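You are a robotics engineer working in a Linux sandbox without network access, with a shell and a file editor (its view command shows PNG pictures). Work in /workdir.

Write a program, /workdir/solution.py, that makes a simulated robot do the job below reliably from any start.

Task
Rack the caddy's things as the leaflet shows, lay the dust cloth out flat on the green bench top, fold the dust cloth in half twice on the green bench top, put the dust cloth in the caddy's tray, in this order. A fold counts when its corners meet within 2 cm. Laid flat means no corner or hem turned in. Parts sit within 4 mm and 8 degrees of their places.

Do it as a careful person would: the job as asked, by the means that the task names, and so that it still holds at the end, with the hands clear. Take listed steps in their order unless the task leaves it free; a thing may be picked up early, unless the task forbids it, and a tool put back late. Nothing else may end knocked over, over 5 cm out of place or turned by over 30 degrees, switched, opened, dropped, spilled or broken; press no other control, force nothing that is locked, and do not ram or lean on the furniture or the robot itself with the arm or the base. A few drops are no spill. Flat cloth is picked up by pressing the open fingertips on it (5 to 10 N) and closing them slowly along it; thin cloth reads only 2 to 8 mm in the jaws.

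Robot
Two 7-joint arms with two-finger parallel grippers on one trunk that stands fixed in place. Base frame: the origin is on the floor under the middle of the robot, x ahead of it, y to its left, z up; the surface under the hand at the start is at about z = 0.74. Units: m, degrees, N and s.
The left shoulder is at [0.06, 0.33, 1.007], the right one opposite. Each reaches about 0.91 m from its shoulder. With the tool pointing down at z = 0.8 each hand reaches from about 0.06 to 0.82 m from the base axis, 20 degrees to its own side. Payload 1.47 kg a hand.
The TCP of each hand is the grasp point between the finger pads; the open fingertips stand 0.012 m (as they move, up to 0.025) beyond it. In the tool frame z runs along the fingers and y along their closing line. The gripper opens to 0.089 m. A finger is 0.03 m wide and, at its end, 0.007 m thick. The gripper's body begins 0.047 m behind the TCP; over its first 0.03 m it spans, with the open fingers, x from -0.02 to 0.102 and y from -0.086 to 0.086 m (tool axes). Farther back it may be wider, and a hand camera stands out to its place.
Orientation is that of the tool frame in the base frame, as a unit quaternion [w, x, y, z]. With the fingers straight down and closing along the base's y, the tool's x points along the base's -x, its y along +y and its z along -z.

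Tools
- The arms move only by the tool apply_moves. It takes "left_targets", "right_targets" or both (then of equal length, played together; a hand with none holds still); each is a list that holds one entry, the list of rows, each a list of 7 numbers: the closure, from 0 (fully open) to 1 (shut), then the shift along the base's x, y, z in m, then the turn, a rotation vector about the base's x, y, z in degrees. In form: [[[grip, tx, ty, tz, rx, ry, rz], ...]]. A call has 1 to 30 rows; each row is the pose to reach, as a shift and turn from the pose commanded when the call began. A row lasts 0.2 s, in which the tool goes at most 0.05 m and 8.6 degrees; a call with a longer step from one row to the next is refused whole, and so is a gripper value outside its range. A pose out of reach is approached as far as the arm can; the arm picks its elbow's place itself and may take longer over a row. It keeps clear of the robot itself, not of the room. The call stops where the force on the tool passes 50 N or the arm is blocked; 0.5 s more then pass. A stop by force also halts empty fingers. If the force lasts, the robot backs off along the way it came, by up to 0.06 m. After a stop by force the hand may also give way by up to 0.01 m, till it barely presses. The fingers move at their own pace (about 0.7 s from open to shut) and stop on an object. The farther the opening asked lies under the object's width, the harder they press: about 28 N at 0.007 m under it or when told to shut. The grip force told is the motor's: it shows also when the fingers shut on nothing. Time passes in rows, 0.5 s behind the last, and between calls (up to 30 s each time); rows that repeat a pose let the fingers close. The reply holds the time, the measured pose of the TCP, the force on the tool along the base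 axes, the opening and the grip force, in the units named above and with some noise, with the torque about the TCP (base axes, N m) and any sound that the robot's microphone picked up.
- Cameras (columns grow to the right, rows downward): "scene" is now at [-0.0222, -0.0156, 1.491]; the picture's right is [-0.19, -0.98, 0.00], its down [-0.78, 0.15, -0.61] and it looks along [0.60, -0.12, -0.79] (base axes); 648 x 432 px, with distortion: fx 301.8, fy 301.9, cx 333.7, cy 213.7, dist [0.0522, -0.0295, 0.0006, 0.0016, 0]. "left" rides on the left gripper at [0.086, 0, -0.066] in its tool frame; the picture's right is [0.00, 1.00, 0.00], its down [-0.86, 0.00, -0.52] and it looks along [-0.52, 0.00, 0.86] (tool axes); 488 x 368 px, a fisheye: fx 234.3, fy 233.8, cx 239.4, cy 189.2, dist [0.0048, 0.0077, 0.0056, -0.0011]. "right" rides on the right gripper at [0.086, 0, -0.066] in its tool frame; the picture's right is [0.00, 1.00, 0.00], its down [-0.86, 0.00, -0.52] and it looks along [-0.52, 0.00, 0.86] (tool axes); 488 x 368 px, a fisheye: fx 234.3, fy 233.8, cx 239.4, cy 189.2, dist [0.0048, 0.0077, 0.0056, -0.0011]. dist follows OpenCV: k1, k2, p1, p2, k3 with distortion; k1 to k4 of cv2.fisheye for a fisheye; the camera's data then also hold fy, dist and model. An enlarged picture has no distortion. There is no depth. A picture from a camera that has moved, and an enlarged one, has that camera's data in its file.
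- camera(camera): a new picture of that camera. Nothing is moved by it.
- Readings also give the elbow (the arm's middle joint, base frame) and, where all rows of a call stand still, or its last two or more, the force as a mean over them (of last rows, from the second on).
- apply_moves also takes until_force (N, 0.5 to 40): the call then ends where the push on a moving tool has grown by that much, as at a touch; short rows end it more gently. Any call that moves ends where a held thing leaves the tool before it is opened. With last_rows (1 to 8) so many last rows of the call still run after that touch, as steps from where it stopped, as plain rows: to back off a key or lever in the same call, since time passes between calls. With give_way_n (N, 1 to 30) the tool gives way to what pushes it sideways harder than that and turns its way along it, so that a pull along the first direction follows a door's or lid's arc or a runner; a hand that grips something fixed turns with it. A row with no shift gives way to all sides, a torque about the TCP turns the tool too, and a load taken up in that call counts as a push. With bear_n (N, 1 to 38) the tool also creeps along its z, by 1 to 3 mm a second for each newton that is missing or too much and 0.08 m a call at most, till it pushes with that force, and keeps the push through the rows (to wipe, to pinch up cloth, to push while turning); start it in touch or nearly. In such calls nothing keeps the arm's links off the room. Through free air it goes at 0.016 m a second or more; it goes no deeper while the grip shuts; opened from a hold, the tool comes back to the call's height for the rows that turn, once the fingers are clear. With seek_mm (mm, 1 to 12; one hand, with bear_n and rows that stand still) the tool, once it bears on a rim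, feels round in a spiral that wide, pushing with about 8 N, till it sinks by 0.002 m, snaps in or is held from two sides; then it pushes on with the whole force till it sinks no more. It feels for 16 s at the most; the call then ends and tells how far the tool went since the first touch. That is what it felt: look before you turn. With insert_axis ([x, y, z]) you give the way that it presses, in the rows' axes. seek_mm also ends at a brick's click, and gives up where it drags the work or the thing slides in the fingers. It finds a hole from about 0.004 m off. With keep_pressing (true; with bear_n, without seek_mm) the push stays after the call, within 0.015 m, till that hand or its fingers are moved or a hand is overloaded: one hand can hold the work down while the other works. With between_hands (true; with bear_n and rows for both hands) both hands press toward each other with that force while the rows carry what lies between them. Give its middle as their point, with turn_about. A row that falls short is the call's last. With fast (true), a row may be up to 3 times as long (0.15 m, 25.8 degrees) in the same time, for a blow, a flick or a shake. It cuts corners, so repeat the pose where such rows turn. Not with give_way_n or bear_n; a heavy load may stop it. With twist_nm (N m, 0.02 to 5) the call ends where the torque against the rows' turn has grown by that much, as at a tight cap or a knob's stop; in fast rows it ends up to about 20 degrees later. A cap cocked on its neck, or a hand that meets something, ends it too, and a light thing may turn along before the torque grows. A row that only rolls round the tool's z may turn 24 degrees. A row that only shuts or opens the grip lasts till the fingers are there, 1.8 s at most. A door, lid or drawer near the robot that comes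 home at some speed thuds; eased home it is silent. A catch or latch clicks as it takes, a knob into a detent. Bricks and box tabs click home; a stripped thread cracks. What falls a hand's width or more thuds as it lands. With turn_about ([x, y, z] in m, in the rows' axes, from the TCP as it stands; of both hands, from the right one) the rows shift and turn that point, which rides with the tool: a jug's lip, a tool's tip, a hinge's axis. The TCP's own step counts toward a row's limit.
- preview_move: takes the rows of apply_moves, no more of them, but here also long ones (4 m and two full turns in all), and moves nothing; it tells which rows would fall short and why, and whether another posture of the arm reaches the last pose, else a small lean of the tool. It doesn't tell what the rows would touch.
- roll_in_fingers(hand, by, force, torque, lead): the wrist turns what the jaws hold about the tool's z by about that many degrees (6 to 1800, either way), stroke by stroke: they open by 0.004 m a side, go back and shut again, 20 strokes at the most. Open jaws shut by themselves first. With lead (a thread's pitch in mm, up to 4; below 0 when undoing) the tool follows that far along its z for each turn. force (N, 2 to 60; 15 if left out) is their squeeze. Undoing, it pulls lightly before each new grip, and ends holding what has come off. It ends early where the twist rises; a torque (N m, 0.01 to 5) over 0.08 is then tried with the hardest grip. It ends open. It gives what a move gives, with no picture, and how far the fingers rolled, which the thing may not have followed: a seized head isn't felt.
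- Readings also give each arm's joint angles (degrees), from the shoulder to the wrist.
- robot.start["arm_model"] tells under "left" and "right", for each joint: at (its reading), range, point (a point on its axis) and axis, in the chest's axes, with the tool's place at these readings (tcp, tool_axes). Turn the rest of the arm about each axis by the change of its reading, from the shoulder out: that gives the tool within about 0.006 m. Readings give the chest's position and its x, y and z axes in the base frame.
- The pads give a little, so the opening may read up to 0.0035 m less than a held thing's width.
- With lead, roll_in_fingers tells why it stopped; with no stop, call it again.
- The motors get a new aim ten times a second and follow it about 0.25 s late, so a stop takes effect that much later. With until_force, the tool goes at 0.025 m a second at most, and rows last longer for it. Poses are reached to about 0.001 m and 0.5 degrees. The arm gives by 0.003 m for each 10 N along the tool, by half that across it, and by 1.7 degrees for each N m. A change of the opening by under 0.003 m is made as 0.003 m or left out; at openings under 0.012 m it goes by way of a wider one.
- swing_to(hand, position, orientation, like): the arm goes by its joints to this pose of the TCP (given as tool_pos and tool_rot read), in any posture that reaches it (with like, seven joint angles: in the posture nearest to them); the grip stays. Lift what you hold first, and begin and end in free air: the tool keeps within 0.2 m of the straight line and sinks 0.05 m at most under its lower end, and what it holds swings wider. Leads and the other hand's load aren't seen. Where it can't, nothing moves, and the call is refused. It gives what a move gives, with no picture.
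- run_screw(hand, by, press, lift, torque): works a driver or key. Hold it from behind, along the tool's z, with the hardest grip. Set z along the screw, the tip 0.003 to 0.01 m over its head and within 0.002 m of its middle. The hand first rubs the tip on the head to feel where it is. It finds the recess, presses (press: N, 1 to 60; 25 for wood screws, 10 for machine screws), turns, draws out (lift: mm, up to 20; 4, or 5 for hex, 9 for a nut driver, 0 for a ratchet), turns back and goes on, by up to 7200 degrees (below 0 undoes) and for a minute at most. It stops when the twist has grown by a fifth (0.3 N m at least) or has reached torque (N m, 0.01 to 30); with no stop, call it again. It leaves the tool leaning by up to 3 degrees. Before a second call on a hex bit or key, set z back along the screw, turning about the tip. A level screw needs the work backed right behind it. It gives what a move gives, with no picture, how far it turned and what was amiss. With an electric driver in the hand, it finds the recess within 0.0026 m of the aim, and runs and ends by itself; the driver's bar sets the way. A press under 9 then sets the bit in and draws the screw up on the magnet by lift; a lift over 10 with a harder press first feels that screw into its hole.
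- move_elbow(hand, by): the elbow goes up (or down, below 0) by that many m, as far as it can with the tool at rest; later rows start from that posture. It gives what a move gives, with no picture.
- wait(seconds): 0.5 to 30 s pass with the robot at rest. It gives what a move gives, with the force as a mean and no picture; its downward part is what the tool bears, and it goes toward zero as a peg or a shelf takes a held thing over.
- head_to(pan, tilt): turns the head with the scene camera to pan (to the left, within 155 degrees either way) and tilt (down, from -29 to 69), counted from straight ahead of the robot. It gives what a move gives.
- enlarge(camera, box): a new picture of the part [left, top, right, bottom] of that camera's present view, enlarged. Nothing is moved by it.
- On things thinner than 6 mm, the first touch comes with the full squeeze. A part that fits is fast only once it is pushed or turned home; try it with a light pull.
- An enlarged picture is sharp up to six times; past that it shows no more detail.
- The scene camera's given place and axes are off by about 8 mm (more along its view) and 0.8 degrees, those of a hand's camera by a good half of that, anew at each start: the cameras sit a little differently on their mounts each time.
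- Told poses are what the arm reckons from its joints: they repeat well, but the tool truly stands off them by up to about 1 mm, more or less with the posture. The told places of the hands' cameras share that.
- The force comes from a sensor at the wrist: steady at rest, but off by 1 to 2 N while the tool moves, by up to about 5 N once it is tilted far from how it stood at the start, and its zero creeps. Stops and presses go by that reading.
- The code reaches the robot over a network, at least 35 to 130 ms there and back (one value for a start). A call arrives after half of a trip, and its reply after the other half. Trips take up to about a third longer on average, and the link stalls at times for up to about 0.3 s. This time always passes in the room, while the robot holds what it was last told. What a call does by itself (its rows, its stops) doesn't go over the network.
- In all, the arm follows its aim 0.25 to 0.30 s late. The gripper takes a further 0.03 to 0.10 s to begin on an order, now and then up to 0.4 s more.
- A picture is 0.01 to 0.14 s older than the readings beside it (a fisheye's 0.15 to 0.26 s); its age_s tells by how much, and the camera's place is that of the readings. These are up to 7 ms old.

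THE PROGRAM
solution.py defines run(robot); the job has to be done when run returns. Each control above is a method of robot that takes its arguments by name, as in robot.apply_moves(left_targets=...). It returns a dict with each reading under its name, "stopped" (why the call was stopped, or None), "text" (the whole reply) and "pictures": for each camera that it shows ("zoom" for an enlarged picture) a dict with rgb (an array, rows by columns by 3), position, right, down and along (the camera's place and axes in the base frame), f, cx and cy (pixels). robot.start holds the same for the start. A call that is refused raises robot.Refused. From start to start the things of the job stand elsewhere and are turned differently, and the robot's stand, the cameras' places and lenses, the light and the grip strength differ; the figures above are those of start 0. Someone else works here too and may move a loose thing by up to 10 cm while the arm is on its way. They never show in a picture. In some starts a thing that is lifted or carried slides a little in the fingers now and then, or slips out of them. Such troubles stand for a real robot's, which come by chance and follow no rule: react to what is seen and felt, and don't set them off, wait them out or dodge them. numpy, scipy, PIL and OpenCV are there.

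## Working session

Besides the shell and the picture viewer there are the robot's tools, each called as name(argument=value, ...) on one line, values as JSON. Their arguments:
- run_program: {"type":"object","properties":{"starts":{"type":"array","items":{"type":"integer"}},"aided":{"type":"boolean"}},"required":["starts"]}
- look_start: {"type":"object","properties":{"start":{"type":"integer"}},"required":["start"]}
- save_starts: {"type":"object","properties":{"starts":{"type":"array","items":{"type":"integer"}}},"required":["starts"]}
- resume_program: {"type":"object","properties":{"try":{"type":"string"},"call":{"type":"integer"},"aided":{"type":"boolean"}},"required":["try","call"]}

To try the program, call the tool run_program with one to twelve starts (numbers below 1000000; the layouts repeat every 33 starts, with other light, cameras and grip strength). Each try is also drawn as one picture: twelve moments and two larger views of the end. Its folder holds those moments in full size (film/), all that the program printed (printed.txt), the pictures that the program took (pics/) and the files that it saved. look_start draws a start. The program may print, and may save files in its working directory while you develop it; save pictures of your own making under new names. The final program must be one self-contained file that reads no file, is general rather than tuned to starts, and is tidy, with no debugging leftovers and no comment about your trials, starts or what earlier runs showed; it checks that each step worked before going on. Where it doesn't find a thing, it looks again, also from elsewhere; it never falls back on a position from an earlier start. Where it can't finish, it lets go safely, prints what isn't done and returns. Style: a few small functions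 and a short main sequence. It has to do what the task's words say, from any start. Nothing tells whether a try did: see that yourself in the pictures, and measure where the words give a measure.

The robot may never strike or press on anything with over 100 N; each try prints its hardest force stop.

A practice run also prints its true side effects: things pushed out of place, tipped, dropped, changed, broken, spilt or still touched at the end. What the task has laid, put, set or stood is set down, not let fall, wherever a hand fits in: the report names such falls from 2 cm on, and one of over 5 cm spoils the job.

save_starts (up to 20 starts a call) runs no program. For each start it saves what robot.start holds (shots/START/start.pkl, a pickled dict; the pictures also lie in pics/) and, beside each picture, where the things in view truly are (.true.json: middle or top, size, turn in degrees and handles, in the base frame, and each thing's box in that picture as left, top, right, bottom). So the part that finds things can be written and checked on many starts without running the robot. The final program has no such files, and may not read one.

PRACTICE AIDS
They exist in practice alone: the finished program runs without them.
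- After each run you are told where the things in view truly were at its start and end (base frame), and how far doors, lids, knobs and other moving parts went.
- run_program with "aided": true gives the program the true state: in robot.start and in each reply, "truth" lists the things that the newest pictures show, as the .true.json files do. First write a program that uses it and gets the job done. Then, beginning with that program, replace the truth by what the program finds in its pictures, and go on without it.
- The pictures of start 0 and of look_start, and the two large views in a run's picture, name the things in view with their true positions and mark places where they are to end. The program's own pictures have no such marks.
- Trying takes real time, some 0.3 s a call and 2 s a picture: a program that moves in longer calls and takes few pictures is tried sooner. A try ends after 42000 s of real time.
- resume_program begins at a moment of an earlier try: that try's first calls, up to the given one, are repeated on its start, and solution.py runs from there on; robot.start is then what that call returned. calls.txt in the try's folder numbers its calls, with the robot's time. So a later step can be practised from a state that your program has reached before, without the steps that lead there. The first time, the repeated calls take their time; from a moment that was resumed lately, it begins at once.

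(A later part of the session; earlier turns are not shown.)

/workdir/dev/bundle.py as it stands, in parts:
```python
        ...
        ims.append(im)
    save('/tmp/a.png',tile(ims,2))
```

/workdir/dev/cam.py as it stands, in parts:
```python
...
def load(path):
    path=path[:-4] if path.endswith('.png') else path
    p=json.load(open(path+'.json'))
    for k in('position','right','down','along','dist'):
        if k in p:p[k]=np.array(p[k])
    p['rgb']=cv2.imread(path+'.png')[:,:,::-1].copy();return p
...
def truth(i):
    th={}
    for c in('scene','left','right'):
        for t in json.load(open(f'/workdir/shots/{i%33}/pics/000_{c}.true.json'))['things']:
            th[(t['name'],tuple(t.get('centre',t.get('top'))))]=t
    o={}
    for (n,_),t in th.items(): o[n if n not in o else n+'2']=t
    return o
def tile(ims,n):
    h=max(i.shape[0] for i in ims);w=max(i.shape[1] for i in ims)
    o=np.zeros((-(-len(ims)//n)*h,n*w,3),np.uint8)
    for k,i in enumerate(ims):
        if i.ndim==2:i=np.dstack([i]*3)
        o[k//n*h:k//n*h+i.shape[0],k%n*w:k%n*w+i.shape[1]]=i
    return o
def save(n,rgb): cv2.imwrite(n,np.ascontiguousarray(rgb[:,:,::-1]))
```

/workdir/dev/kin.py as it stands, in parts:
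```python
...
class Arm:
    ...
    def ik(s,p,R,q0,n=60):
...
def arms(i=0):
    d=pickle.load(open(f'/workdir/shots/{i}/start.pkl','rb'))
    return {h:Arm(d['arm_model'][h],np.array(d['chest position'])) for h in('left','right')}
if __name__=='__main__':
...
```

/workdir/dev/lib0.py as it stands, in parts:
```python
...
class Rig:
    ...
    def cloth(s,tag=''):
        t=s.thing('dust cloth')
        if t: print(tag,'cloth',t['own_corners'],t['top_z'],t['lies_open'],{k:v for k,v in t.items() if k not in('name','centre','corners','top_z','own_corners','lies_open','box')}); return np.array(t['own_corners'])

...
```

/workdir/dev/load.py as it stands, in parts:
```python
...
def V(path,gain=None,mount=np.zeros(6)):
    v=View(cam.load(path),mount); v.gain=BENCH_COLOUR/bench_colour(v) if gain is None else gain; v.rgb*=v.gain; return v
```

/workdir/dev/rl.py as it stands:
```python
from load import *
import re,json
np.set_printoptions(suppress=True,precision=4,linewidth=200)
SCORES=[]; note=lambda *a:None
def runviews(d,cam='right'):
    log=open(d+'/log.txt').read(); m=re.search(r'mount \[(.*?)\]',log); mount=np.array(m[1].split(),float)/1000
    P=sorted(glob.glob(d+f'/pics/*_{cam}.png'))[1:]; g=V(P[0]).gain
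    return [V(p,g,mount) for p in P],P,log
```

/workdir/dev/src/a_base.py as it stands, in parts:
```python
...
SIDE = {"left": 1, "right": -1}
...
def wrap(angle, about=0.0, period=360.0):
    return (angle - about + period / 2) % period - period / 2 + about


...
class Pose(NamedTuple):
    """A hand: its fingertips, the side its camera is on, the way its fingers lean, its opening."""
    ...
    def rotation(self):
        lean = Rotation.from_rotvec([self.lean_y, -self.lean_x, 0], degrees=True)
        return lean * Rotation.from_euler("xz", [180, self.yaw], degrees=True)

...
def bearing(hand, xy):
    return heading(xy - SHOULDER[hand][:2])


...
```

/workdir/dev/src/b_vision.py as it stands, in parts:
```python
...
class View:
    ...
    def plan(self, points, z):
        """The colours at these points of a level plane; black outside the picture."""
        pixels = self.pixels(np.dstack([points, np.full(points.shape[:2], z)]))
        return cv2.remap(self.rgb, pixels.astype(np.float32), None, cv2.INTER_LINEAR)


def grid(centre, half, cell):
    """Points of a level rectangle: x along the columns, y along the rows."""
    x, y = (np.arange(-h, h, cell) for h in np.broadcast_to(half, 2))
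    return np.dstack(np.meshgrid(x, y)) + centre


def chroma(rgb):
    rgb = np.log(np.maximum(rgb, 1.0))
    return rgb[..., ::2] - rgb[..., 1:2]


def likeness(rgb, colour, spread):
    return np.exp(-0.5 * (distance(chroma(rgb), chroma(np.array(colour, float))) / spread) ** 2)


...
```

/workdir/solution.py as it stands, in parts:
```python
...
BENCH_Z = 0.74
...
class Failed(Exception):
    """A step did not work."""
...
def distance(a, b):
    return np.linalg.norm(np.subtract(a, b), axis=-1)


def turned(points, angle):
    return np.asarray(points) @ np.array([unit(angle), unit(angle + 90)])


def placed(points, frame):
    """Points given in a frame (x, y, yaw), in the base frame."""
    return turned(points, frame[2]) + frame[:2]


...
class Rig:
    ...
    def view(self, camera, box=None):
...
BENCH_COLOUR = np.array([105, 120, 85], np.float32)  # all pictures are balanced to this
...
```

```bash
cd /workdir/dev; cat load.py cam.py; python3 - <<'E'
import cam,numpy as np
for i in range(33):
    T=cam.truth(i); b=T['green bench top']; c=np.array(T['dust cloth']['own_corners']); cd=T["caddy's tray"]
    d=c[1]-c[2]
    print(i,round(b['top'][0]-.32,3),round(b['top'][1],2),'yaw',b.get('yaw'),'cloth',c.mean(0)[:2].round(2),round(np.degrees(np.arctan2(d[1],d[0]))),'caddy',np.round(cd['top'][:2],2),round(cd['yaw']),end=' | ' if i%2==0 else '\n')
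E
ls ../runs/007_start0/pics | grep png | tr '\n' ' '
```

```text
import sys,glob; sys.path.insert(0,'/workdir/dev')
import cam; from cam import truth,tile,save
exec(''.join(open(f).read() for f in sorted(glob.glob('/workdir/dev/src/[a-y]_*.py'))))
def V(path,gain=None,mount=np.zeros(6)):
    v=View(cam.load(path),mount); v.gain=BENCH_COLOUR/bench_colour(v) if gain is None else gain; v.rgb*=v.gain; return v
import numpy as np, cv2, json, pickle, glob
def load(path):
    path=path[:-4] if path.endswith('.png') else path
    p=json.load(open(path+'.json'))
    for k in('position','right','down','along','dist'):
        if k in p:p[k]=np.array(p[k])
    p['rgb']=cv2.imread(path+'.png')[:,:,::-1].copy();return p
def project(p,X):
    d=np.asarray(X,float)-p['position'];z=d@p['along'];x=d@p['right']/z;y=d@p['down']/z
    m=p.get('model');k=p.get('dist')
    if m=='fisheye':
        r=np.hypot(x,y)+1e-12;t=np.arctan2(r*np.abs(z),z);t2=t*t;s=np.sign(z)*t*(1+t2*(k[0]+t2*(k[1]+t2*(k[2]+t2*k[3]))))/r;x=x*s;y=y*s
    elif m=='radial':
        r2=np.minimum(x*x+y*y,2.5);s=1+r2*(k[0]+r2*(k[1]+r2*k[4]));x,y=x*s+2*k[2]*x*y+k[3]*(r2+2*x*x),y*s+k[2]*(r2+2*y*y)+2*k[3]*x*y
    return np.stack([p['cx']+p['f']*x,p['cy']+p.get('fy',p['f'])*y],-1)
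def ortho(p,x0,x1,y0,y1,z,res):
    X,Y=np.meshgrid(np.arange(x1,x0,-res),np.arange(y1,y0,-res),indexing='ij')
    u=project(p,np.stack([X,Y,np.full_like(X,z)],-1)).astype(np.float32)
    return cv2.remap(p['rgb'],u[...,0],u[...,1],cv2.INTER_LINEAR)
def truth(i):
    th={}
    for c in('scene','left','right'):
        for t in json.load(open(f'/workdir/shots/{i%33}/pics/000_{c}.true.json'))['things']:
            th[(t['name'],tuple(t.get('centre',t.get('top'))))]=t
    o={}
    for (n,_),t in th.items(): o[n if n not in o else n+'2']=t
    return o
def tile(ims,n):
    h=max(i.shape[0] for i in ims);w=max(i.shape[1] for i in ims)
    o=np.zeros((-(-len(ims)//n)*h,n*w,3),np.uint8)
    for k,i in enumerate(ims):
        if i.ndim==2:i=np.dstack([i]*3)
        o[k//n*h:k//n*h+i.shape[0],k%n*w:k%n*w+i.shape[1]]=i
    return o
def save(n,rgb): cv2.imwrite(n,np.ascontiguousarray(rgb[:,:,::-1]))
0 0.401 -0.12 yaw -90.0 cloth [0.6 0.2] 91 caddy [ 0.53 -0.36] -97 | 1 0.401 0.03 yaw -90.0 cloth [0.59 0.34] 76 caddy [ 0.6  -0.38] 149
2 0.401 -0.12 yaw -90.0 cloth [0.57 0.13] 70 caddy [ 0.69 -0.42] 84 | 3 0.401 0.08 yaw -90.0 cloth [0.58 0.36] 72 caddy [ 0.67 -0.38] 66
4 0.401 -0.02 yaw -90.0 cloth [0.6  0.28] 112 caddy [ 0.64 -0.2 ] 165 | 5 0.351 0.03 yaw -90.0 cloth [0.6  0.39] 84 caddy [ 0.69 -0.44] 68
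6 0.351 -0.02 yaw -90.0 cloth [0.55 0.37] 74 caddy [ 0.54 -0.42] -126 | 7 0.351 -0.02 yaw -90.0 cloth [0.6  0.29] 79 caddy [ 0.51 -0.35] -170
8 0.451 -0.02 yaw -90.0 cloth [0.65 0.35] 95 caddy [ 0.61 -0.2 ] 170 | 9 0.401 -0.07 yaw -90.0 cloth [0.71 0.27] 103 caddy [ 0.56 -0.48] -14
10 0.401 -0.02 yaw -90.0 cloth [0.59 0.28] 76 caddy [ 0.53 -0.44] -91 | 11 0.351 -0.02 yaw -90.0 cloth [0.62 0.22] 88 caddy [ 0.52 -0.16] -128
12 0.401 -0.12 yaw -90.0 cloth [0.6  0.17] 87 caddy [ 0.59 -0.66] -27 | 13 0.501 -0.02 yaw -90.0 cloth [0.72 0.26] 77 caddy [ 0.67 -0.36] -161
14 0.251 0.03 yaw -90.0 cloth [0.44 0.29] 87 caddy [ 0.56 -0.53] 4 | 15 0.451 -0.12 yaw -90.0 cloth [0.62 0.2 ] 90 caddy [ 0.68 -0.47] 91
16 0.401 -0.12 yaw -90.0 cloth [0.6  0.22] 63 caddy [ 0.62 -0.46] -171 | 17 0.501 -0.02 yaw -90.0 cloth [0.73 0.35] 81 caddy [ 0.64 -0.43] -5
18 0.501 0.03 yaw -90.0 cloth [0.69 0.28] 68 caddy [ 0.62 -0.07] -178 | 19 0.451 -0.02 yaw -90.0 cloth [0.61 0.32] 76 caddy [ 0.55 -0.43] 152
20 0.351 0.03 yaw -90.0 cloth [0.53 0.38] 74 caddy [ 0.71 -0.39] 88 | 21 0.451 -0.02 yaw -90.0 cloth [0.61 0.32] 81 caddy [ 0.66 -0.54] -58
22 0.451 -0.02 yaw -90.0 cloth [0.64 0.24] 86 caddy [ 0.56 -0.54] -36 | 23 0.451 -0.12 yaw -90.0 cloth [0.64 0.16] 71 caddy [ 0.68 -0.44] -20
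24 0.451 -0.12 yaw -90.0 cloth [0.73 0.26] 80 caddy [ 0.6  -0.64] -31 | 25 0.501 0.03 yaw -90.0 cloth [0.71 0.42] 75 caddy [ 0.67 -0.28] 171
26 0.401 0.03 yaw -90.0 cloth [0.64 0.31] 107 caddy [ 0.57 -0.17] -86 | 27 0.351 -0.02 yaw -90.0 cloth [0.65 0.32] 75 caddy [ 0.58 -0.33] 150
28 0.401 0.08 yaw -90.0 cloth [0.62 0.42] 84 caddy [ 0.62 -0.49] 11 | 29 0.501 0.03 yaw -90.0 cloth [0.66 0.35] 89 caddy [ 0.67 -0.42] -54
30 0.351 0.03 yaw -90.0 cloth [0.57 0.28] 98 caddy [ 0.72 -0.49] 41 | 31 0.451 0.03 yaw -90.0 cloth [0.64 0.33] 95 caddy [ 0.63 -0.07] -149
32 0.351 -0.12 yaw -90.0 cloth [0.52 0.19] 81 caddy [ 0.56 -0.42] -164 | 000_left.png 000_right.png 000_scene.png 005_scene.png 006_zoom.png 007_zoom.png 008_zoom.png 010_right.png 013_right.png 017_right.png 019_right.png 022_right.png 023_zoom.png 027_left.png 029_left.png 033_left.png 036_zoom.png 038_zoom.png 040_zoom.png 043_zoom.png 072_zoom.png 076_zoom.png 
```

```bash
cd /workdir/dev; cat > /tmp/t.py <<'E'
from rl import *
ims=[]
for s in (0,34,35,42,18,30):
    P=sorted(glob.glob(f'../runs/007_start{s}/pics/*_left.png'))[1:]
    v=V(P[0]); C=np.array(truth(s)['dust cloth']['own_corners']); c=C.mean(0)[:2]
    pts=grid(c,0.18,0.001); im=v.plan(pts,0.75)
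    like=likeness(cv2.GaussianBlur(im,(0,0),1),(127,75,28),0.3)
    im=np.clip(im*1.3,0,255).astype(np.uint8)
    for k,q in enumerate(C): 
        u=((q[:2]-pts[0,0])/0.001).astype(int); cv2.circle(im,tuple(map(int,u)),3,(255,255,255),1); cv2.putText(im,str(k),tuple(map(int,u+4)),0,0.4,(255,255,255))
    cs=cv2.findContours((like>0.5).astype(np.uint8),cv2.RETR_EXTERNAL,cv2.CHAIN_APPROX_NONE)[0]; cv2.drawContours(im,cs,-1,(0,255,255),1)
    ims.append(im); print(s,v.position,v.axes[2],C[:,2],[ (t['name'],t.get('top'),t.get('yaw')) for t in truth(s).values() if 'tray' in t['name'] and 'caddy' not in t['name']])
save('/tmp/a.png',tile(ims,3))
E
PYTHONPATH=. python3 /tmp/t.py
```

```text
Traceback (most recent call last):
  File "/tmp/t.py", line 1, in <module>
    from rl import *
  File "/workdir/dev/rl.py", line 1, in <module>
    from load import *
  File "/workdir/dev/load.py", line 2, in <module>
    import cam; from cam import truth,tile,save
    ^^^^^^^^^^
  File "/workdir/dev/cam.py", line 1, in <module>
    import numpy as np, cv2, json, pickle, glob
ModuleNotFoundError: No module named 'cv2'
```

View /tmp/a.png

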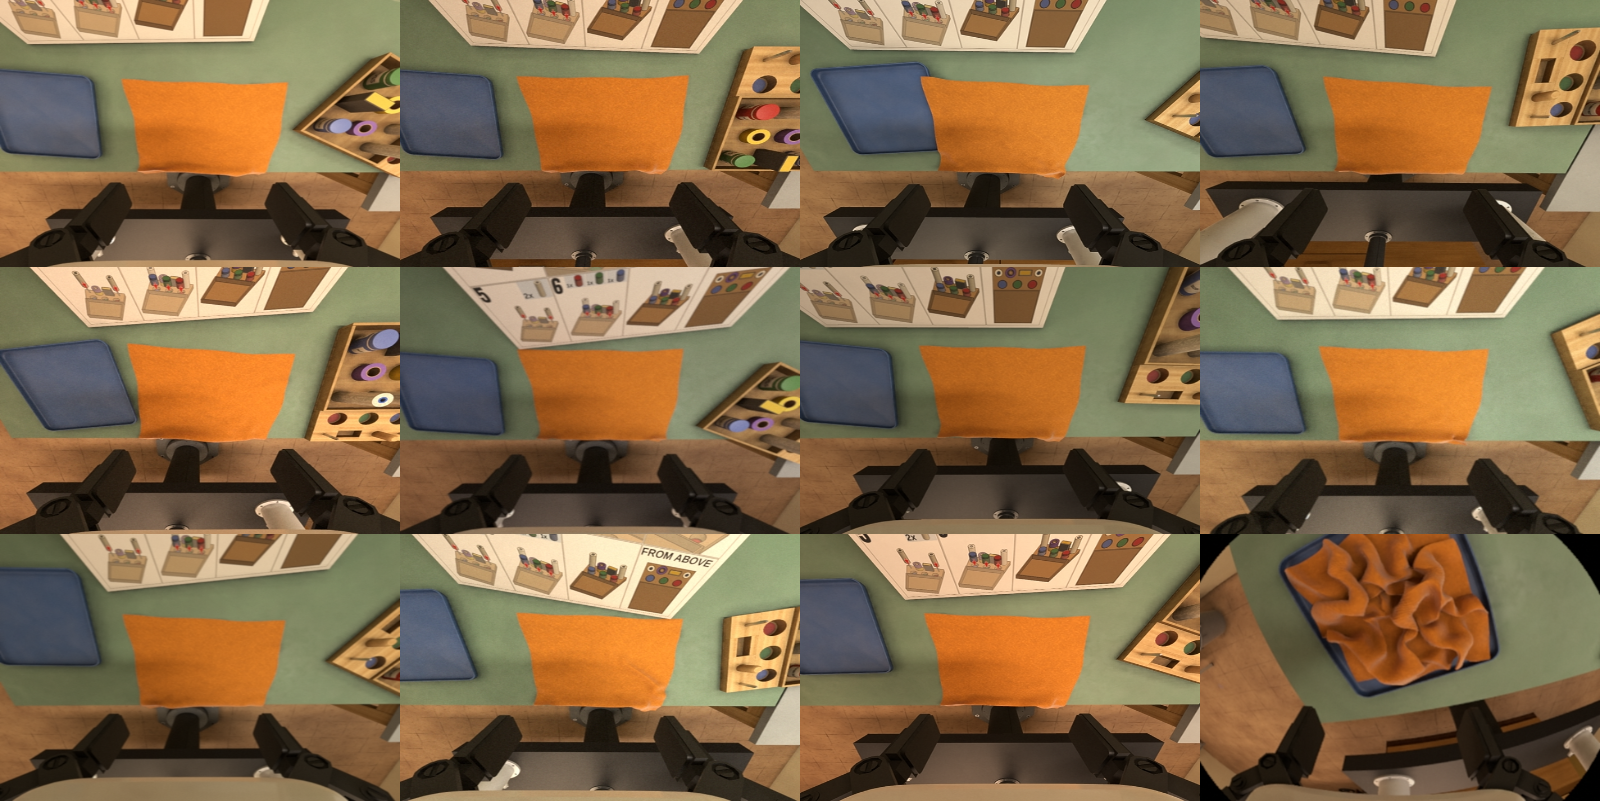

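```bash
cd /workdir/dev; cat > py <<'E'
#!/bin/bash
cd /workdir/dev; PYTHONPATH=$PYTHONPATH:/workdir/dev exec python3 "$@"
E
chmod +x py; ./py /tmp/t.py
```

```text
0 [0.638  0.1934 0.9861] [-0.5019  0.1175 -0.8569] [0.745 0.745 0.755 0.745] [('cloth tray', None, -81.0)]
34 [0.6263 0.3454 0.986 ] [-0.5143 -0.0102 -0.8576] [0.745 0.745 0.755 0.745] [('cloth tray', None, -96.0)]
35 [0.6086 0.1169 0.9861] [-0.4821  0.187  -0.8559] [0.745 0.745 0.755 0.745] [('cloth tray', None, -103.0)]
42 [0.7424 0.268  0.9862] [-0.5138  0.0457 -0.8566] [0.745 0.745 0.755 0.745] []
18 [0.7248 0.2824 0.9863] [-0.5129  0.0379 -0.8576] [0.745 0.745 0.755 0.745] [('cloth tray', None, -104.0)]
30 [0.6062 0.2824 0.9856] [-0.5162  0.0465 -0.8552] [0.745 0.745 0.755 0.745] []
```

View /tmp/a.png

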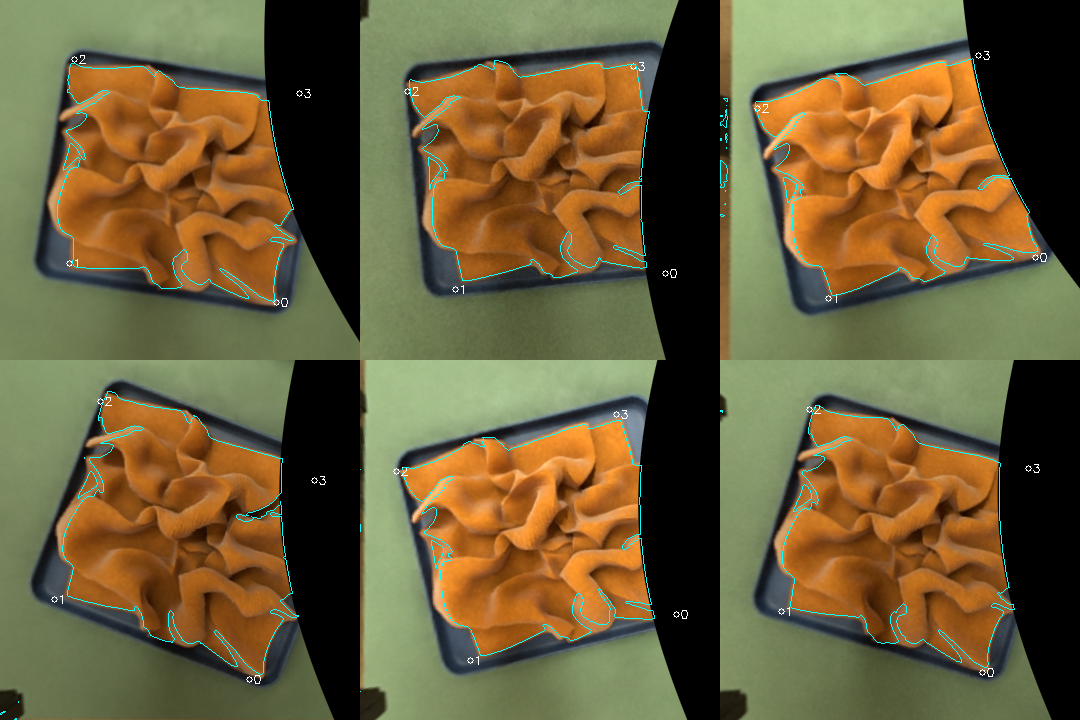

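```bash
cd /workdir/runs; ls 015_start12 015_start12/film | tr '\n' ' '; head -c 600 015_start12/printed.txt; head -12 015_start12/log.txt | cut -c1-220; cd ../dev; cat > /tmp/t.py <<'E'
from rl import *
ims=[]
for d in sorted(glob.glob('../runs/015_start*'))[:12]:
    s=int(d.split('start')[1]); P=[p for p in sorted(glob.glob(d+'/pics/*_zoom.png')) if json.load(open(p[:-4]+'.json'))['position'][2]<1.3]
    v=V(P[1]); x0=truth(s)['green bench top']['top'][0]-.32; yc=v.position[1]
    pts=grid((x0+.15,yc+.05),(0.25,0.3),0.002); im=v.plan(pts,0.74)
    ch=chroma(cv2.GaussianBlur(im,(0,0),1))
    pick=lambda x,y:im[int((y-pts[0,0,1])/.002)-3:int((y-pts[0,0,1])/.002)+3,int((x-pts[0,0,0])/.002)-3:int((x-pts[0,0,0])/.002)+3].mean((0,1))
    print(s,'cloth',chroma(pick(x0+.17,yc)).round(2),pick(x0+.17,yc).round(),'floor',chroma(pick(x0-.03,yc+.15)).round(2),'tray',pick(x0+.19,yc+.31).round())
    ims.append(np.clip(im*1.3,0,255).astype(np.uint8))
save('/tmp/a.png',tile(ims,6))
E
./py /tmp/t.py
```

```text
015_start12: calls.txt film film.png log.txt pics printed.txt solution.py  015_start12/film: 00_0s.png 01_8s.png 02_31s.png 03_42s.png 04_55s.png 05_72s.png 06_89s.png 07_113s.png 08_129s.png 09_147s.png 10_175s.png 11_192s.png at 0.40099999999999997 -0.08
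stopped: stopped in row 9 (right hand): the force on the tool changed by as much as was asked; the 
stopped: stopped in row 2 (left hand): the force on the tool changed by as much as was asked; the c
stopped: stopped in row 2 (right hand): the force on the tool changed by as much as was asked; the 
bear t=20.6 l:[0.5297, 0.2499, 0.7691] [87.0, -0.0, -0.0] F[-1.1, 0.8, 7.2] w0.0455 g0.9 r:[0.5247, 0.0693, 0.7733] [87.0, 2.0, 30.0] F[-0.8, -1.3, 5.8] w0.0455 g1.2 
shut t=31.4 l:[0.5307, 0.2499, 0.7706] [87.0, 0.0, -0.0] F[-0.1, 0.6, 6.6] w0.0032 g3.7 r:[0.5258, 0.0703, 0.774] [87.0, 2.0, 30.0] F[-0.5, -0.4, 7.8] w0.0027 g27.6 
lift t=32.6 l:[0.5284, 0.2505, 0.796] [87.0, -0.0, -0.0] F[0.0, 0.0, 0.0] w0.0032 g3.9 r:[0.5238, 0.0692, 0.7983] [87.0, 2.0, 30.0] F[-0.5, 0.0, -0.5] w0.0027 g27.8 
hang t=36.7 l:[0.5207, 0.02, 1.1249] [90.0, 0.0, 0.0] F[-0.1, 0.4, -0.2] w0.0032 g3.3 r:[0.5197, -0.1798, 1.1245] [90.0, 0.0, 0.0] F[-0.1, 0.5, 0.2] w0.0027 g27.8 
stopped: stopped in row 12 (right hand): the force on the tool changed by as much as was asked; the
taut t=39.7 l:[0.5209, 0.0672, 1.1247] [90.0, 0.0, 0.0] F[-0.4, -0.7, 0.3] w0.0032 g3.6 r:[0.5202, -0.2261, 1.1243] [90.0, -0.0, -0.0] F[-0.3, 0.6, 0.2] w0.0027 g28.2 
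laid t=46.5 l:[0.4154, 0.0635, 0.7759] [90.0, 0.0, -0.0] F[0.2, 0.0, 0.5] w0.0032 g3.0 r:[0.4153, -0.2233, 0.776] [90.0, 0.0, -0.0] F[0.2, 0.1, 0.5] w0.0027 g27.6 
laid cloth [[0.707, 0.073, 0.754], [0.401, 0.067, 0.741], [0.397, -0.247, 0.753], [0.688, -0.264, 0.741]] 0.771 0.87 {}
1 cloth [ 0.5  -1.18] [172. 105.  32.] floor [ 0.29 -0.55] tray [75. 86. 97.]
10 cloth [ 0.51 -1.21] [187. 112.  33.] floor [ 0.3  -0.55] tray [ 80.  92. 107.]
12 cloth [ 0.51 -1.16] [162.  98.  31.] floor [ 0.31 -0.58] tray [56. 67. 77.]
14 cloth [ 0.52 -1.17] [172. 102.  32.] floor [ 0.31 -0.58] tray [72. 82. 94.]
15 cloth [ 0.49 -1.19] [197. 121.  37.] floor [ 0.27 -0.52] tray [ 77.  91. 105.]
19 cloth [ 0.51 -1.14] [194. 116.  37.] floor [ 0.3 -0.5] tray [ 74.  86. 100.]
20 cloth [ 0.54 -1.2 ] [167.  98.  29.] floor [ 0.33 -0.55] tray [70. 78. 88.]
21 cloth [ 0.5  -1.17] [165. 100.  31.] floor [ 0.29 -0.54] tray [71. 81. 88.]
24 cloth [ 0.53 -1.21] [172. 101.  30.] floor [ 0.3  -0.53] tray [59. 70. 80.]
28 cloth [ 0.51 -1.16] [175. 105.  33.] floor [ 0.31 -0.53] tray [70. 80. 92.]
5 cloth [ 0.5  -1.19] [177. 107.  33.] floor [ 0.31 -0.54] tray [68. 78. 89.]
6 cloth [ 0.51 -1.17] [176. 106.  33.] floor [ 0.3  -0.54] tray [70. 80. 90.]
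```

View /tmp/a.png

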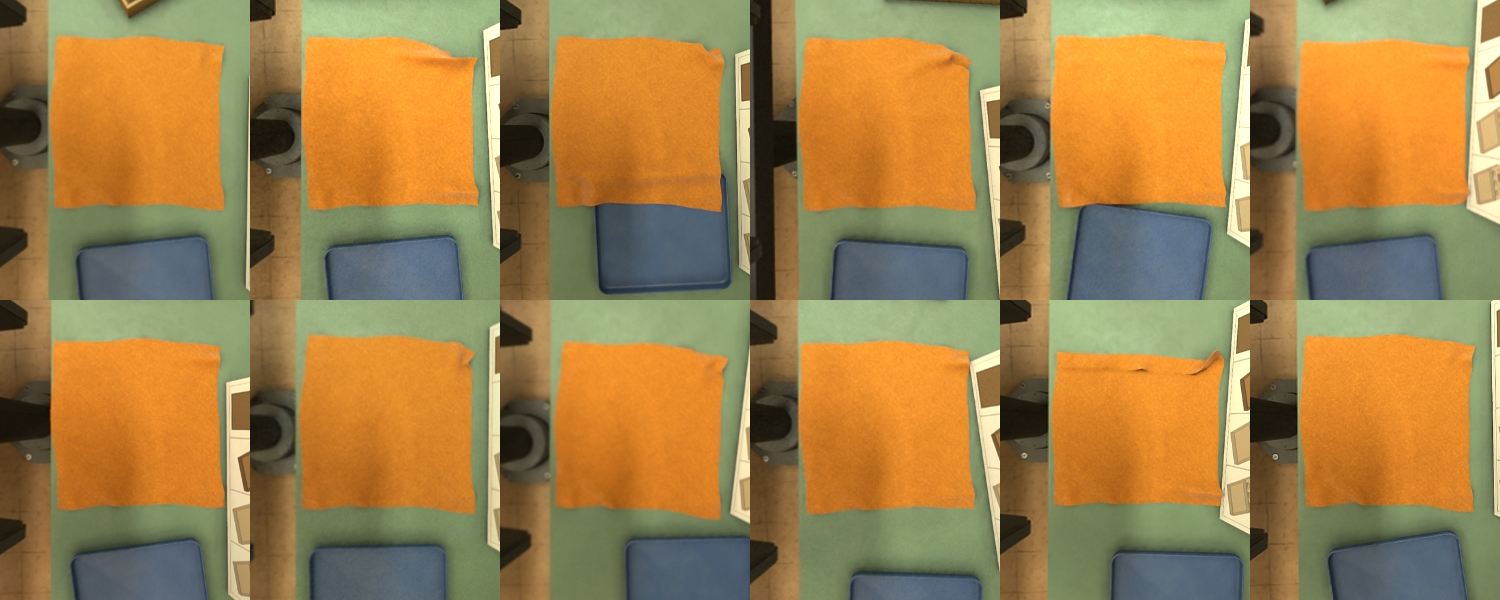

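```bash
cd /workdir/dev; ./py - <<'E'
from cam import *
ims=[cv2.resize(cv2.imread(f),None,fx=.6,fy=.6,interpolation=cv2.INTER_AREA) for f in sorted(glob.glob('../runs/015_start12/film/*.png'))[1:5]]
print(ims[0].shape); cv2.imwrite('/tmp/a.png',tile(ims,4))
E
```

```text
(240, 384, 3)
```

View /tmp/a.png

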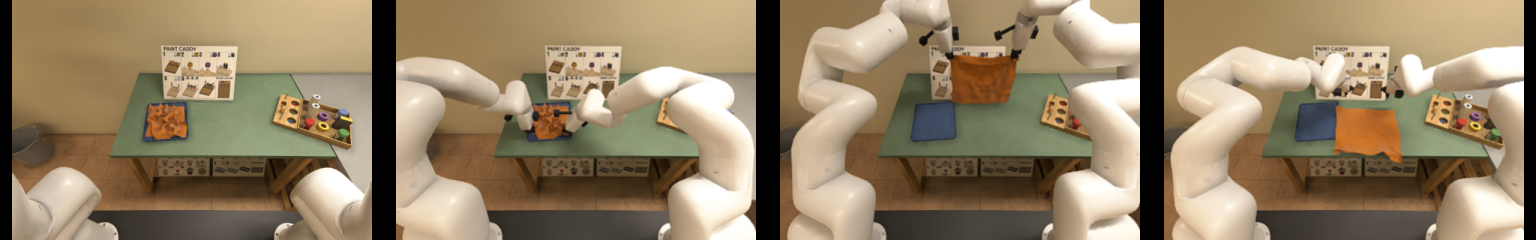

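```bash
cd /workdir/dev; cat kin.py; ./py - <<'E'
from load import *
import kin,pickle
A=kin.arms(0); st=pickle.load(open('../shots/0/start.pkl','rb'))
print([j['range'] for j in st['arm_model']['right']['joints']] if 'joints' in st['arm_model']['right'] else st['arm_model']['right'].keys())
for hand,ys in(('right',(-.37,-.25,-.13,0.0)),('left',(-.1,0.02,.14))):
  for x0 in (.25,.35,.45):
    for y in ys:
        out=[];b=bearing(hand,np.array([x0,y])); q=[-SIDE[hand]*b,10,0,100,0,70,SIDE[hand]*wrap(90*SIDE[hand]-b)]
        for lean in range(0,56,5):
            p=Pose(x0,y,.72,90*SIDE[hand],lean); q,e=A[hand].ik(p.tcp,p.rotation.as_matrix(),q)
            if lean in(20,30,40,50): out.append(f"{lean}:{'X' if e>.002 else ''}{np.round(q[[1,3,4,5,6]]).astype(int).tolist()}".replace(' ',''))
        print(hand[0],x0,y,*out)
E
```

```text
import numpy as np, pickle
from scipy.spatial.transform import Rotation as Rot
class Arm:
    def __init__(s,m,chest):
        s.at=np.array(m['at']);s.rng=np.array(m['range']);s.pt=np.array(m['point'])+chest;s.ax=np.array(m['axis']);s.ax/=np.linalg.norm(s.ax,axis=1)[:,None]
        s.tcp=np.array(m['tcp'])+chest;s.R=np.array(m['tool_axes']).T
    def fk(s,q):
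        R=np.eye(3);t=np.zeros(3);pts=[];axs=[]
        Rs=Rot.from_rotvec(s.ax*np.radians(q-s.at)[:,None]).as_matrix()
        for i in range(7):
            pts.append(R@s.pt[i]+t);axs.append(R@s.ax[i])
            t=t+R@(s.pt[i]-Rs[i]@s.pt[i]);R=R@Rs[i]
        return R@s.tcp+t,R@s.R,np.array(pts),np.array(axs)
    def ik(s,p,R,q0,n=60):
        q=np.array(q0,float)
        for _ in range(n):
            P,Q,pts,axs=s.fk(q)
            e=np.r_[p-P,0.3*Rot.from_matrix(R@Q.T).as_rotvec()]
            if np.linalg.norm(e)<2e-4: break
            J=np.r_[np.cross(axs,P-pts).T,0.3*axs.T]
            dq=np.degrees(J.T@np.linalg.solve(J@J.T+4e-4*np.eye(6),e))
            q=np.clip(q+dq*min(1,20/np.abs(dq).max()),s.rng[:,0]+2,s.rng[:,1]-2)
        return q,np.linalg.norm(e)
def down(yaw,lean=0,toward=0):
    R=Rot.from_euler('z',yaw,degrees=True)*Rot.from_euler('x',180,degrees=True)
    a=np.radians(toward)
    return (Rot.from_rotvec(np.radians(lean)*np.array([np.sin(a),-np.cos(a),0]))*R).as_matrix()
def arms(i=0):
    d=pickle.load(open(f'/workdir/shots/{i}/start.pkl','rb'))
    return {h:Arm(d['arm_model'][h],np.array(d['chest position'])) for h in('left','right')}
if __name__=='__main__':
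    A=arms()
    d=pickle.load(open(f'/workdir/shots/9/start.pkl','rb'))
    for h in A: print(A[h].fk(np.array(d[h+'_joint angles']))[:2],d[h+'_tool_pos'])
    for h,sg in(('left',1),('right',-1)):
        q,e=A[h].ik(np.array([0.25,0.65*sg,1.05]),down(60*sg),[-60,-15,0,115,0,80,0]);print(h,q.round(),e)
    for z in(0.75,0.85,0.95,1.05):
      for lean in(0,15,30,45,60):
        r=0.5;q=np.array([0,0,0,110,0,60,0.])
        while True:
            q2,e=A['right'].ik(np.array([0.06+r,-0.33,z]),down(0,lean),q)
            if e>1e-3:break
            q=q2;r+=0.005
        print(z,lean,round(r-0.005,3),q.round(),end=' | ')
      print()
dict_keys(['at', 'range', 'point', 'axis', 'slides', 'tcp', 'tool_axes'])
r 0.25 -0.37 20:X[14,177,-173,2,-83] 30:X[25,179,-173,10,-78] 40:X[72,179,-34,-93,26] 50:X[83,179,-59,-93,9]
r 0.25 -0.25 20:[12,175,-134,5,-122] 30:X[16,179,-138,15,-104] 40:X[21,179,-129,22,-86] 50:X[10,179,-109,42,-82]
r 0.25 -0.13 20:[-19,177,-22,-4,173] 30:[-30,179,1,-9,173] 40:[-41,178,26,-9,173] 50:[-55,173,47,0,173]
r 0.25 0.0 20:[21,154,-9,9,173] 30:[35,156,4,6,173] 40:[48,155,18,7,173] 50:[64,152,32,12,173]
r 0.35 -0.37 20:X[-10,179,15,-23,66] 30:X[-34,179,19,-53,49] 40:X[-57,179,3,-78,37] 50:[-72,177,-19,-92,29]
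r 0.35 -0.25 20:X[34,166,-111,33,173] 30:[79,177,-139,72,173] 40:X[80,179,-168,72,173] 50:X[73,179,-173,68,173]
r 0.35 -0.13 20:[19,163,-44,-7,173] 30:[36,168,-26,-21,173] 40:[48,171,-4,-27,173] 50:[58,170,19,-28,173]
r 0.35 0.0 20:[21,145,-27,8,173] 30:[34,149,-14,-1,173] 40:[48,151,1,-5,173] 50:[61,150,16,-5,173]
r 0.45 -0.37 20:[13,161,7,-14,76] 30:[21,166,2,-35,76] 40:[33,167,-2,-58,74] 50:[48,165,-8,-79,70]
r 0.45 -0.25 20:[15,160,-16,-12,119] 30:[24,165,-7,-32,119] 40:[37,167,1,-53,123] 50:[51,165,12,-70,129]
r 0.45 -0.13 20:[20,149,-30,-3,151] 30:[34,154,-26,-20,160] 40:[50,158,-14,-32,164] 50:[64,159,1,-38,170]
r 0.45 0.0 20:[27,132,-24,10,159] 30:[35,136,-29,-1,173] 40:[49,140,-14,-10,173] 50:[63,142,2,-14,173]
l 0.25 -0.1 20:[29,135,-5,18,173] 30:[41,136,6,17,173] 40:[54,135,16,18,173] 50:[70,133,27,22,173]
l 0.25 0.02 20:[20,158,-10,7,173] 30:[34,159,4,4,173] 40:[47,159,19,5,173] 50:[63,156,33,10,173]
l 0.25 0.14 20:[-20,178,-24,-5,173] 30:X[-30,179,1,-11,173] 40:X[-40,179,28,-10,173] 50:[-54,175,50,-2,173]
l 0.35 -0.1 20:[29,127,-21,18,173] 30:[39,130,-9,12,173] 40:[52,132,3,9,173] 50:[66,131,15,9,173]
l 0.35 0.02 20:[20,148,-29,6,173] 30:[33,152,-15,-3,173] 40:[47,154,0,-8,173] 50:[61,154,16,-8,173]
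l 0.35 0.14 20:[19,164,-46,-9,173] 30:[36,169,-27,-23,173] 40:[48,172,-5,-30,173] 50:[58,172,19,-31,173]
l 0.45 -0.1 20:[35,115,-18,20,161] 30:[40,119,-23,12,173] 40:[52,123,-10,5,173] 50:[66,124,4,2,173]
l 0.45 0.02 20:[25,135,-25,8,158] 30:[35,139,-30,-4,173] 40:[49,143,-15,-13,173] 50:[63,145,1,-17,173]
l 0.45 0.14 20:[20,150,-30,-4,149] 30:[34,155,-25,-21,157] 40:[49,159,-12,-34,162] 50:[63,160,3,-41,168]
```

```bash
cd /workdir/dev; grep -n "fold1(\|relay(\|from_tray(" cl4.py ../runs/015_start12/solution.py | grep -v "def " | cut -c1-260 | tail -4
cat > src/e_sight.py <<'E'


# --------------------------------------------------------- seeing the cloth

CLOTH = 0.34  # its side
CLOTH_COLOUR = (170, 102, 32)
AWAY, LEFT = np.eye(2)
NEAR, FAR = -1, 1


class Outline:
    """The cloth's outline on the plane z: its area, its corners and the rectangle of its sides."""

    def __init__(self, view, centre, z):
        points = grid(centre, 0.35, 0.001)
        mask = likeness(cv2.GaussianBlur(view.plan(points, z), (0, 0), 1.0), CLOTH_COLOUR, 0.42) > 0.5
        mask = cv2.morphologyEx(mask.astype(np.uint8), cv2.MORPH_OPEN, np.ones((5, 5)))
        contour = max(cv2.findContours(mask, cv2.RETR_EXTERNAL, cv2.CHAIN_APPROX_NONE)[0], key=cv2.contourArea, default=None)
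        self.area = 0 if contour is None else cv2.contourArea(contour) * 1e-6
        if self.area < 0.1 * CLOTH ** 2:
            raise Failed("the cloth was not found")
        self.rim = points[0, 0] + 0.001 * contour[:, 0]
        middle, _, angle = cv2.minAreaRect(contour)
        box = np.r_[points[0, 0] + 0.001 * np.array(middle), wrap(angle, 0, 90)]
        local = turned(self.rim - box[:2], -box[2])
        central = abs(local) < 0.7 * local.max(axis=0)
        sides = np.array([[np.median(local[central[:, 1 - k] & (sign * local[:, k] > 0), k]) for k in (0, 1)] for sign in (-1, 1)])
        self.centre, self.yaw, self.size = placed(sides.mean(axis=0), box), box[2], sides[1] - sides[0]

    def point(self, away, left):
        return placed((away, left), np.r_[self.centre, self.yaw])

    def corner(self, end, side):
        return self.rim[np.argmax(self.rim @ turned((end, 1.3 * side), self.yaw))]

    def dent(self):
        """How far the worst corner or hem falls short of the spread cloth's."""
        local = abs(turned(self.rim - self.centre, -self.yaw))
        corners = [distance(self.rim, self.point(end * CLOTH / 2, side * CLOTH / 2)).min() for end in (-1, 1) for side in (-1, 1)]
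        return max(CLOTH / 2 - local.max(axis=1).min(), *corners, *(CLOTH - self.size))


def bench_edge(view, y):
    """Where the bench's green top begins."""
    points = grid((0.45, y), (0.27, 0.2), 0.001)
    green = np.percentile(likeness(view.plan(points, BENCH_Z), BENCH_COLOUR, 0.19), 70, axis=0) > 0.5
    first = np.flatnonzero(np.convolve(green, np.ones(20), "valid") == 20)
    if not first.size:
        raise Failed("the bench was not found")
    return points[0, first[0], 0]
E
cat > /tmp/t.py <<'E'
from rl import *
E=[]
for i in range(33):
    v=V(f'../shots/{i}/pics/000_scene.png'); T=truth(i); x0=T['green bench top']['top'][0]-.32; C=np.array(T['dust cloth']['own_corners'])
    try:
        o=Outline(v,(0.62,0.25),0.76); E.append(f"{i}:{(bench_edge(v,0)-x0)*1000:.0f},{(o.rim[:,1].min()-C[:,1].min())*1000:.0f},{o.area/.1156:.2f}")
    except Failed as e: E.append(f'{i}:{e}')
print(*E)
for d in sorted(glob.glob('../runs/015_start*'))[:12]:
    s=int(d.split('start')[1]); P=[p for p in sorted(glob.glob(d+'/pics/*_zoom.png')) if json.load(open(p[:-4]+'.json'))['position'][2]<1.3]
    v=V(P[1]); x0=truth(s)['green bench top']['top'][0]-.32; yc=v.position[1]; o=Outline(v,(x0+.17,yc),.742)
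    print(s,round((bench_edge(v,yc+.15)-x0)*1000),round(o.area/.1156,3),o.size,round(o.yaw,1),round(o.dent(),3),re.search(r'lay2 cloth.*\]\] (.*) \{',open(d+'/log.txt').read())[1])
E
./py /tmp/t.py
```

```text
../runs/015_start12/solution.py:400:        C=from_tray(g,(1,2),dict(l='par',r='par'),0.045,yc,x0); way=1
../runs/015_start12/solution.py:402:            C,wy=relay(g,C,'perp',0.05,0.055,yc,x0,way,f'lay{k+2}'); way=-wy
../runs/015_start12/solution.py:406:        fold1(g,C,c,max(x0+0.045,0.36 if v[0]=='B' else 0),way=-1 if v[0]=='B' else 1)
0:-18,-10,0.32 1:-10,-5,0.32 2:-18,-7,0.28 3:-35,10,0.33 4:-20,-1,0.34 5:-22,-13,0.31 6:4,0,0.33 7:-14,-4,0.28 8:-28,-5,0.18 9:-9,6,0.34 10:-20,18,0.32 11:-26,10,0.32 12:-27,2,0.32 13:-15,-242,0.25 14:-16,-22,0.35 15:-14,3,0.30 16:-14,19,0.34 17:-23,0,0.22 18:-15,73,0.11 19:-13,27,0.33 20:-18,5,0.33 21:-9,-14,0.31 22:-24,-19,0.31 23:-21,18,0.28 24:-17,11,0.32 25:-13,21,0.14 26:-14,16,0.23 27:-24,9,0.26 28:-10,-1,0.32 29:-19,2,0.28 30:-15,-5,0.34 31:-12,8,0.31 32:-19,-14,0.33
1 -7 0.941 [0.329 0.328] 0.0 0.019 0.75 1.0
10 1 0.922 [0.3323 0.3296] -0.9 0.046 0.765 0.96
12 -8 0.925 [0.3289 0.3239] 1.0 0.03 0.76 0.98
14 -8 0.943 [0.334 0.33 ] 0.0 0.04 0.758 0.98
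15 0 0.944 [0.3324 0.3281] -0.2 0.017 0.76 0.99
19 -9 0.908 [0.3262 0.324 ] -1.8 0.024 0.758 0.99
20 2 0.925 [0.3287 0.325 ] -1.0 0.021 0.75 0.99
21 -16 0.967 [0.3354 0.3338] 0.3 0.025 0.754 0.99
24 -6 0.905 [0.323  0.3222] 2.4 0.024 0.753 1.0
28 -3 0.93 [0.3301 0.328 ] -2.1 0.029 0.754 0.99
5 -5 0.829 [0.3271 0.2937] 0.2 0.046 0.771 0.9
6 -6 0.953 [0.3315 0.3313] 0.4 0.019 0.752 1.0
```

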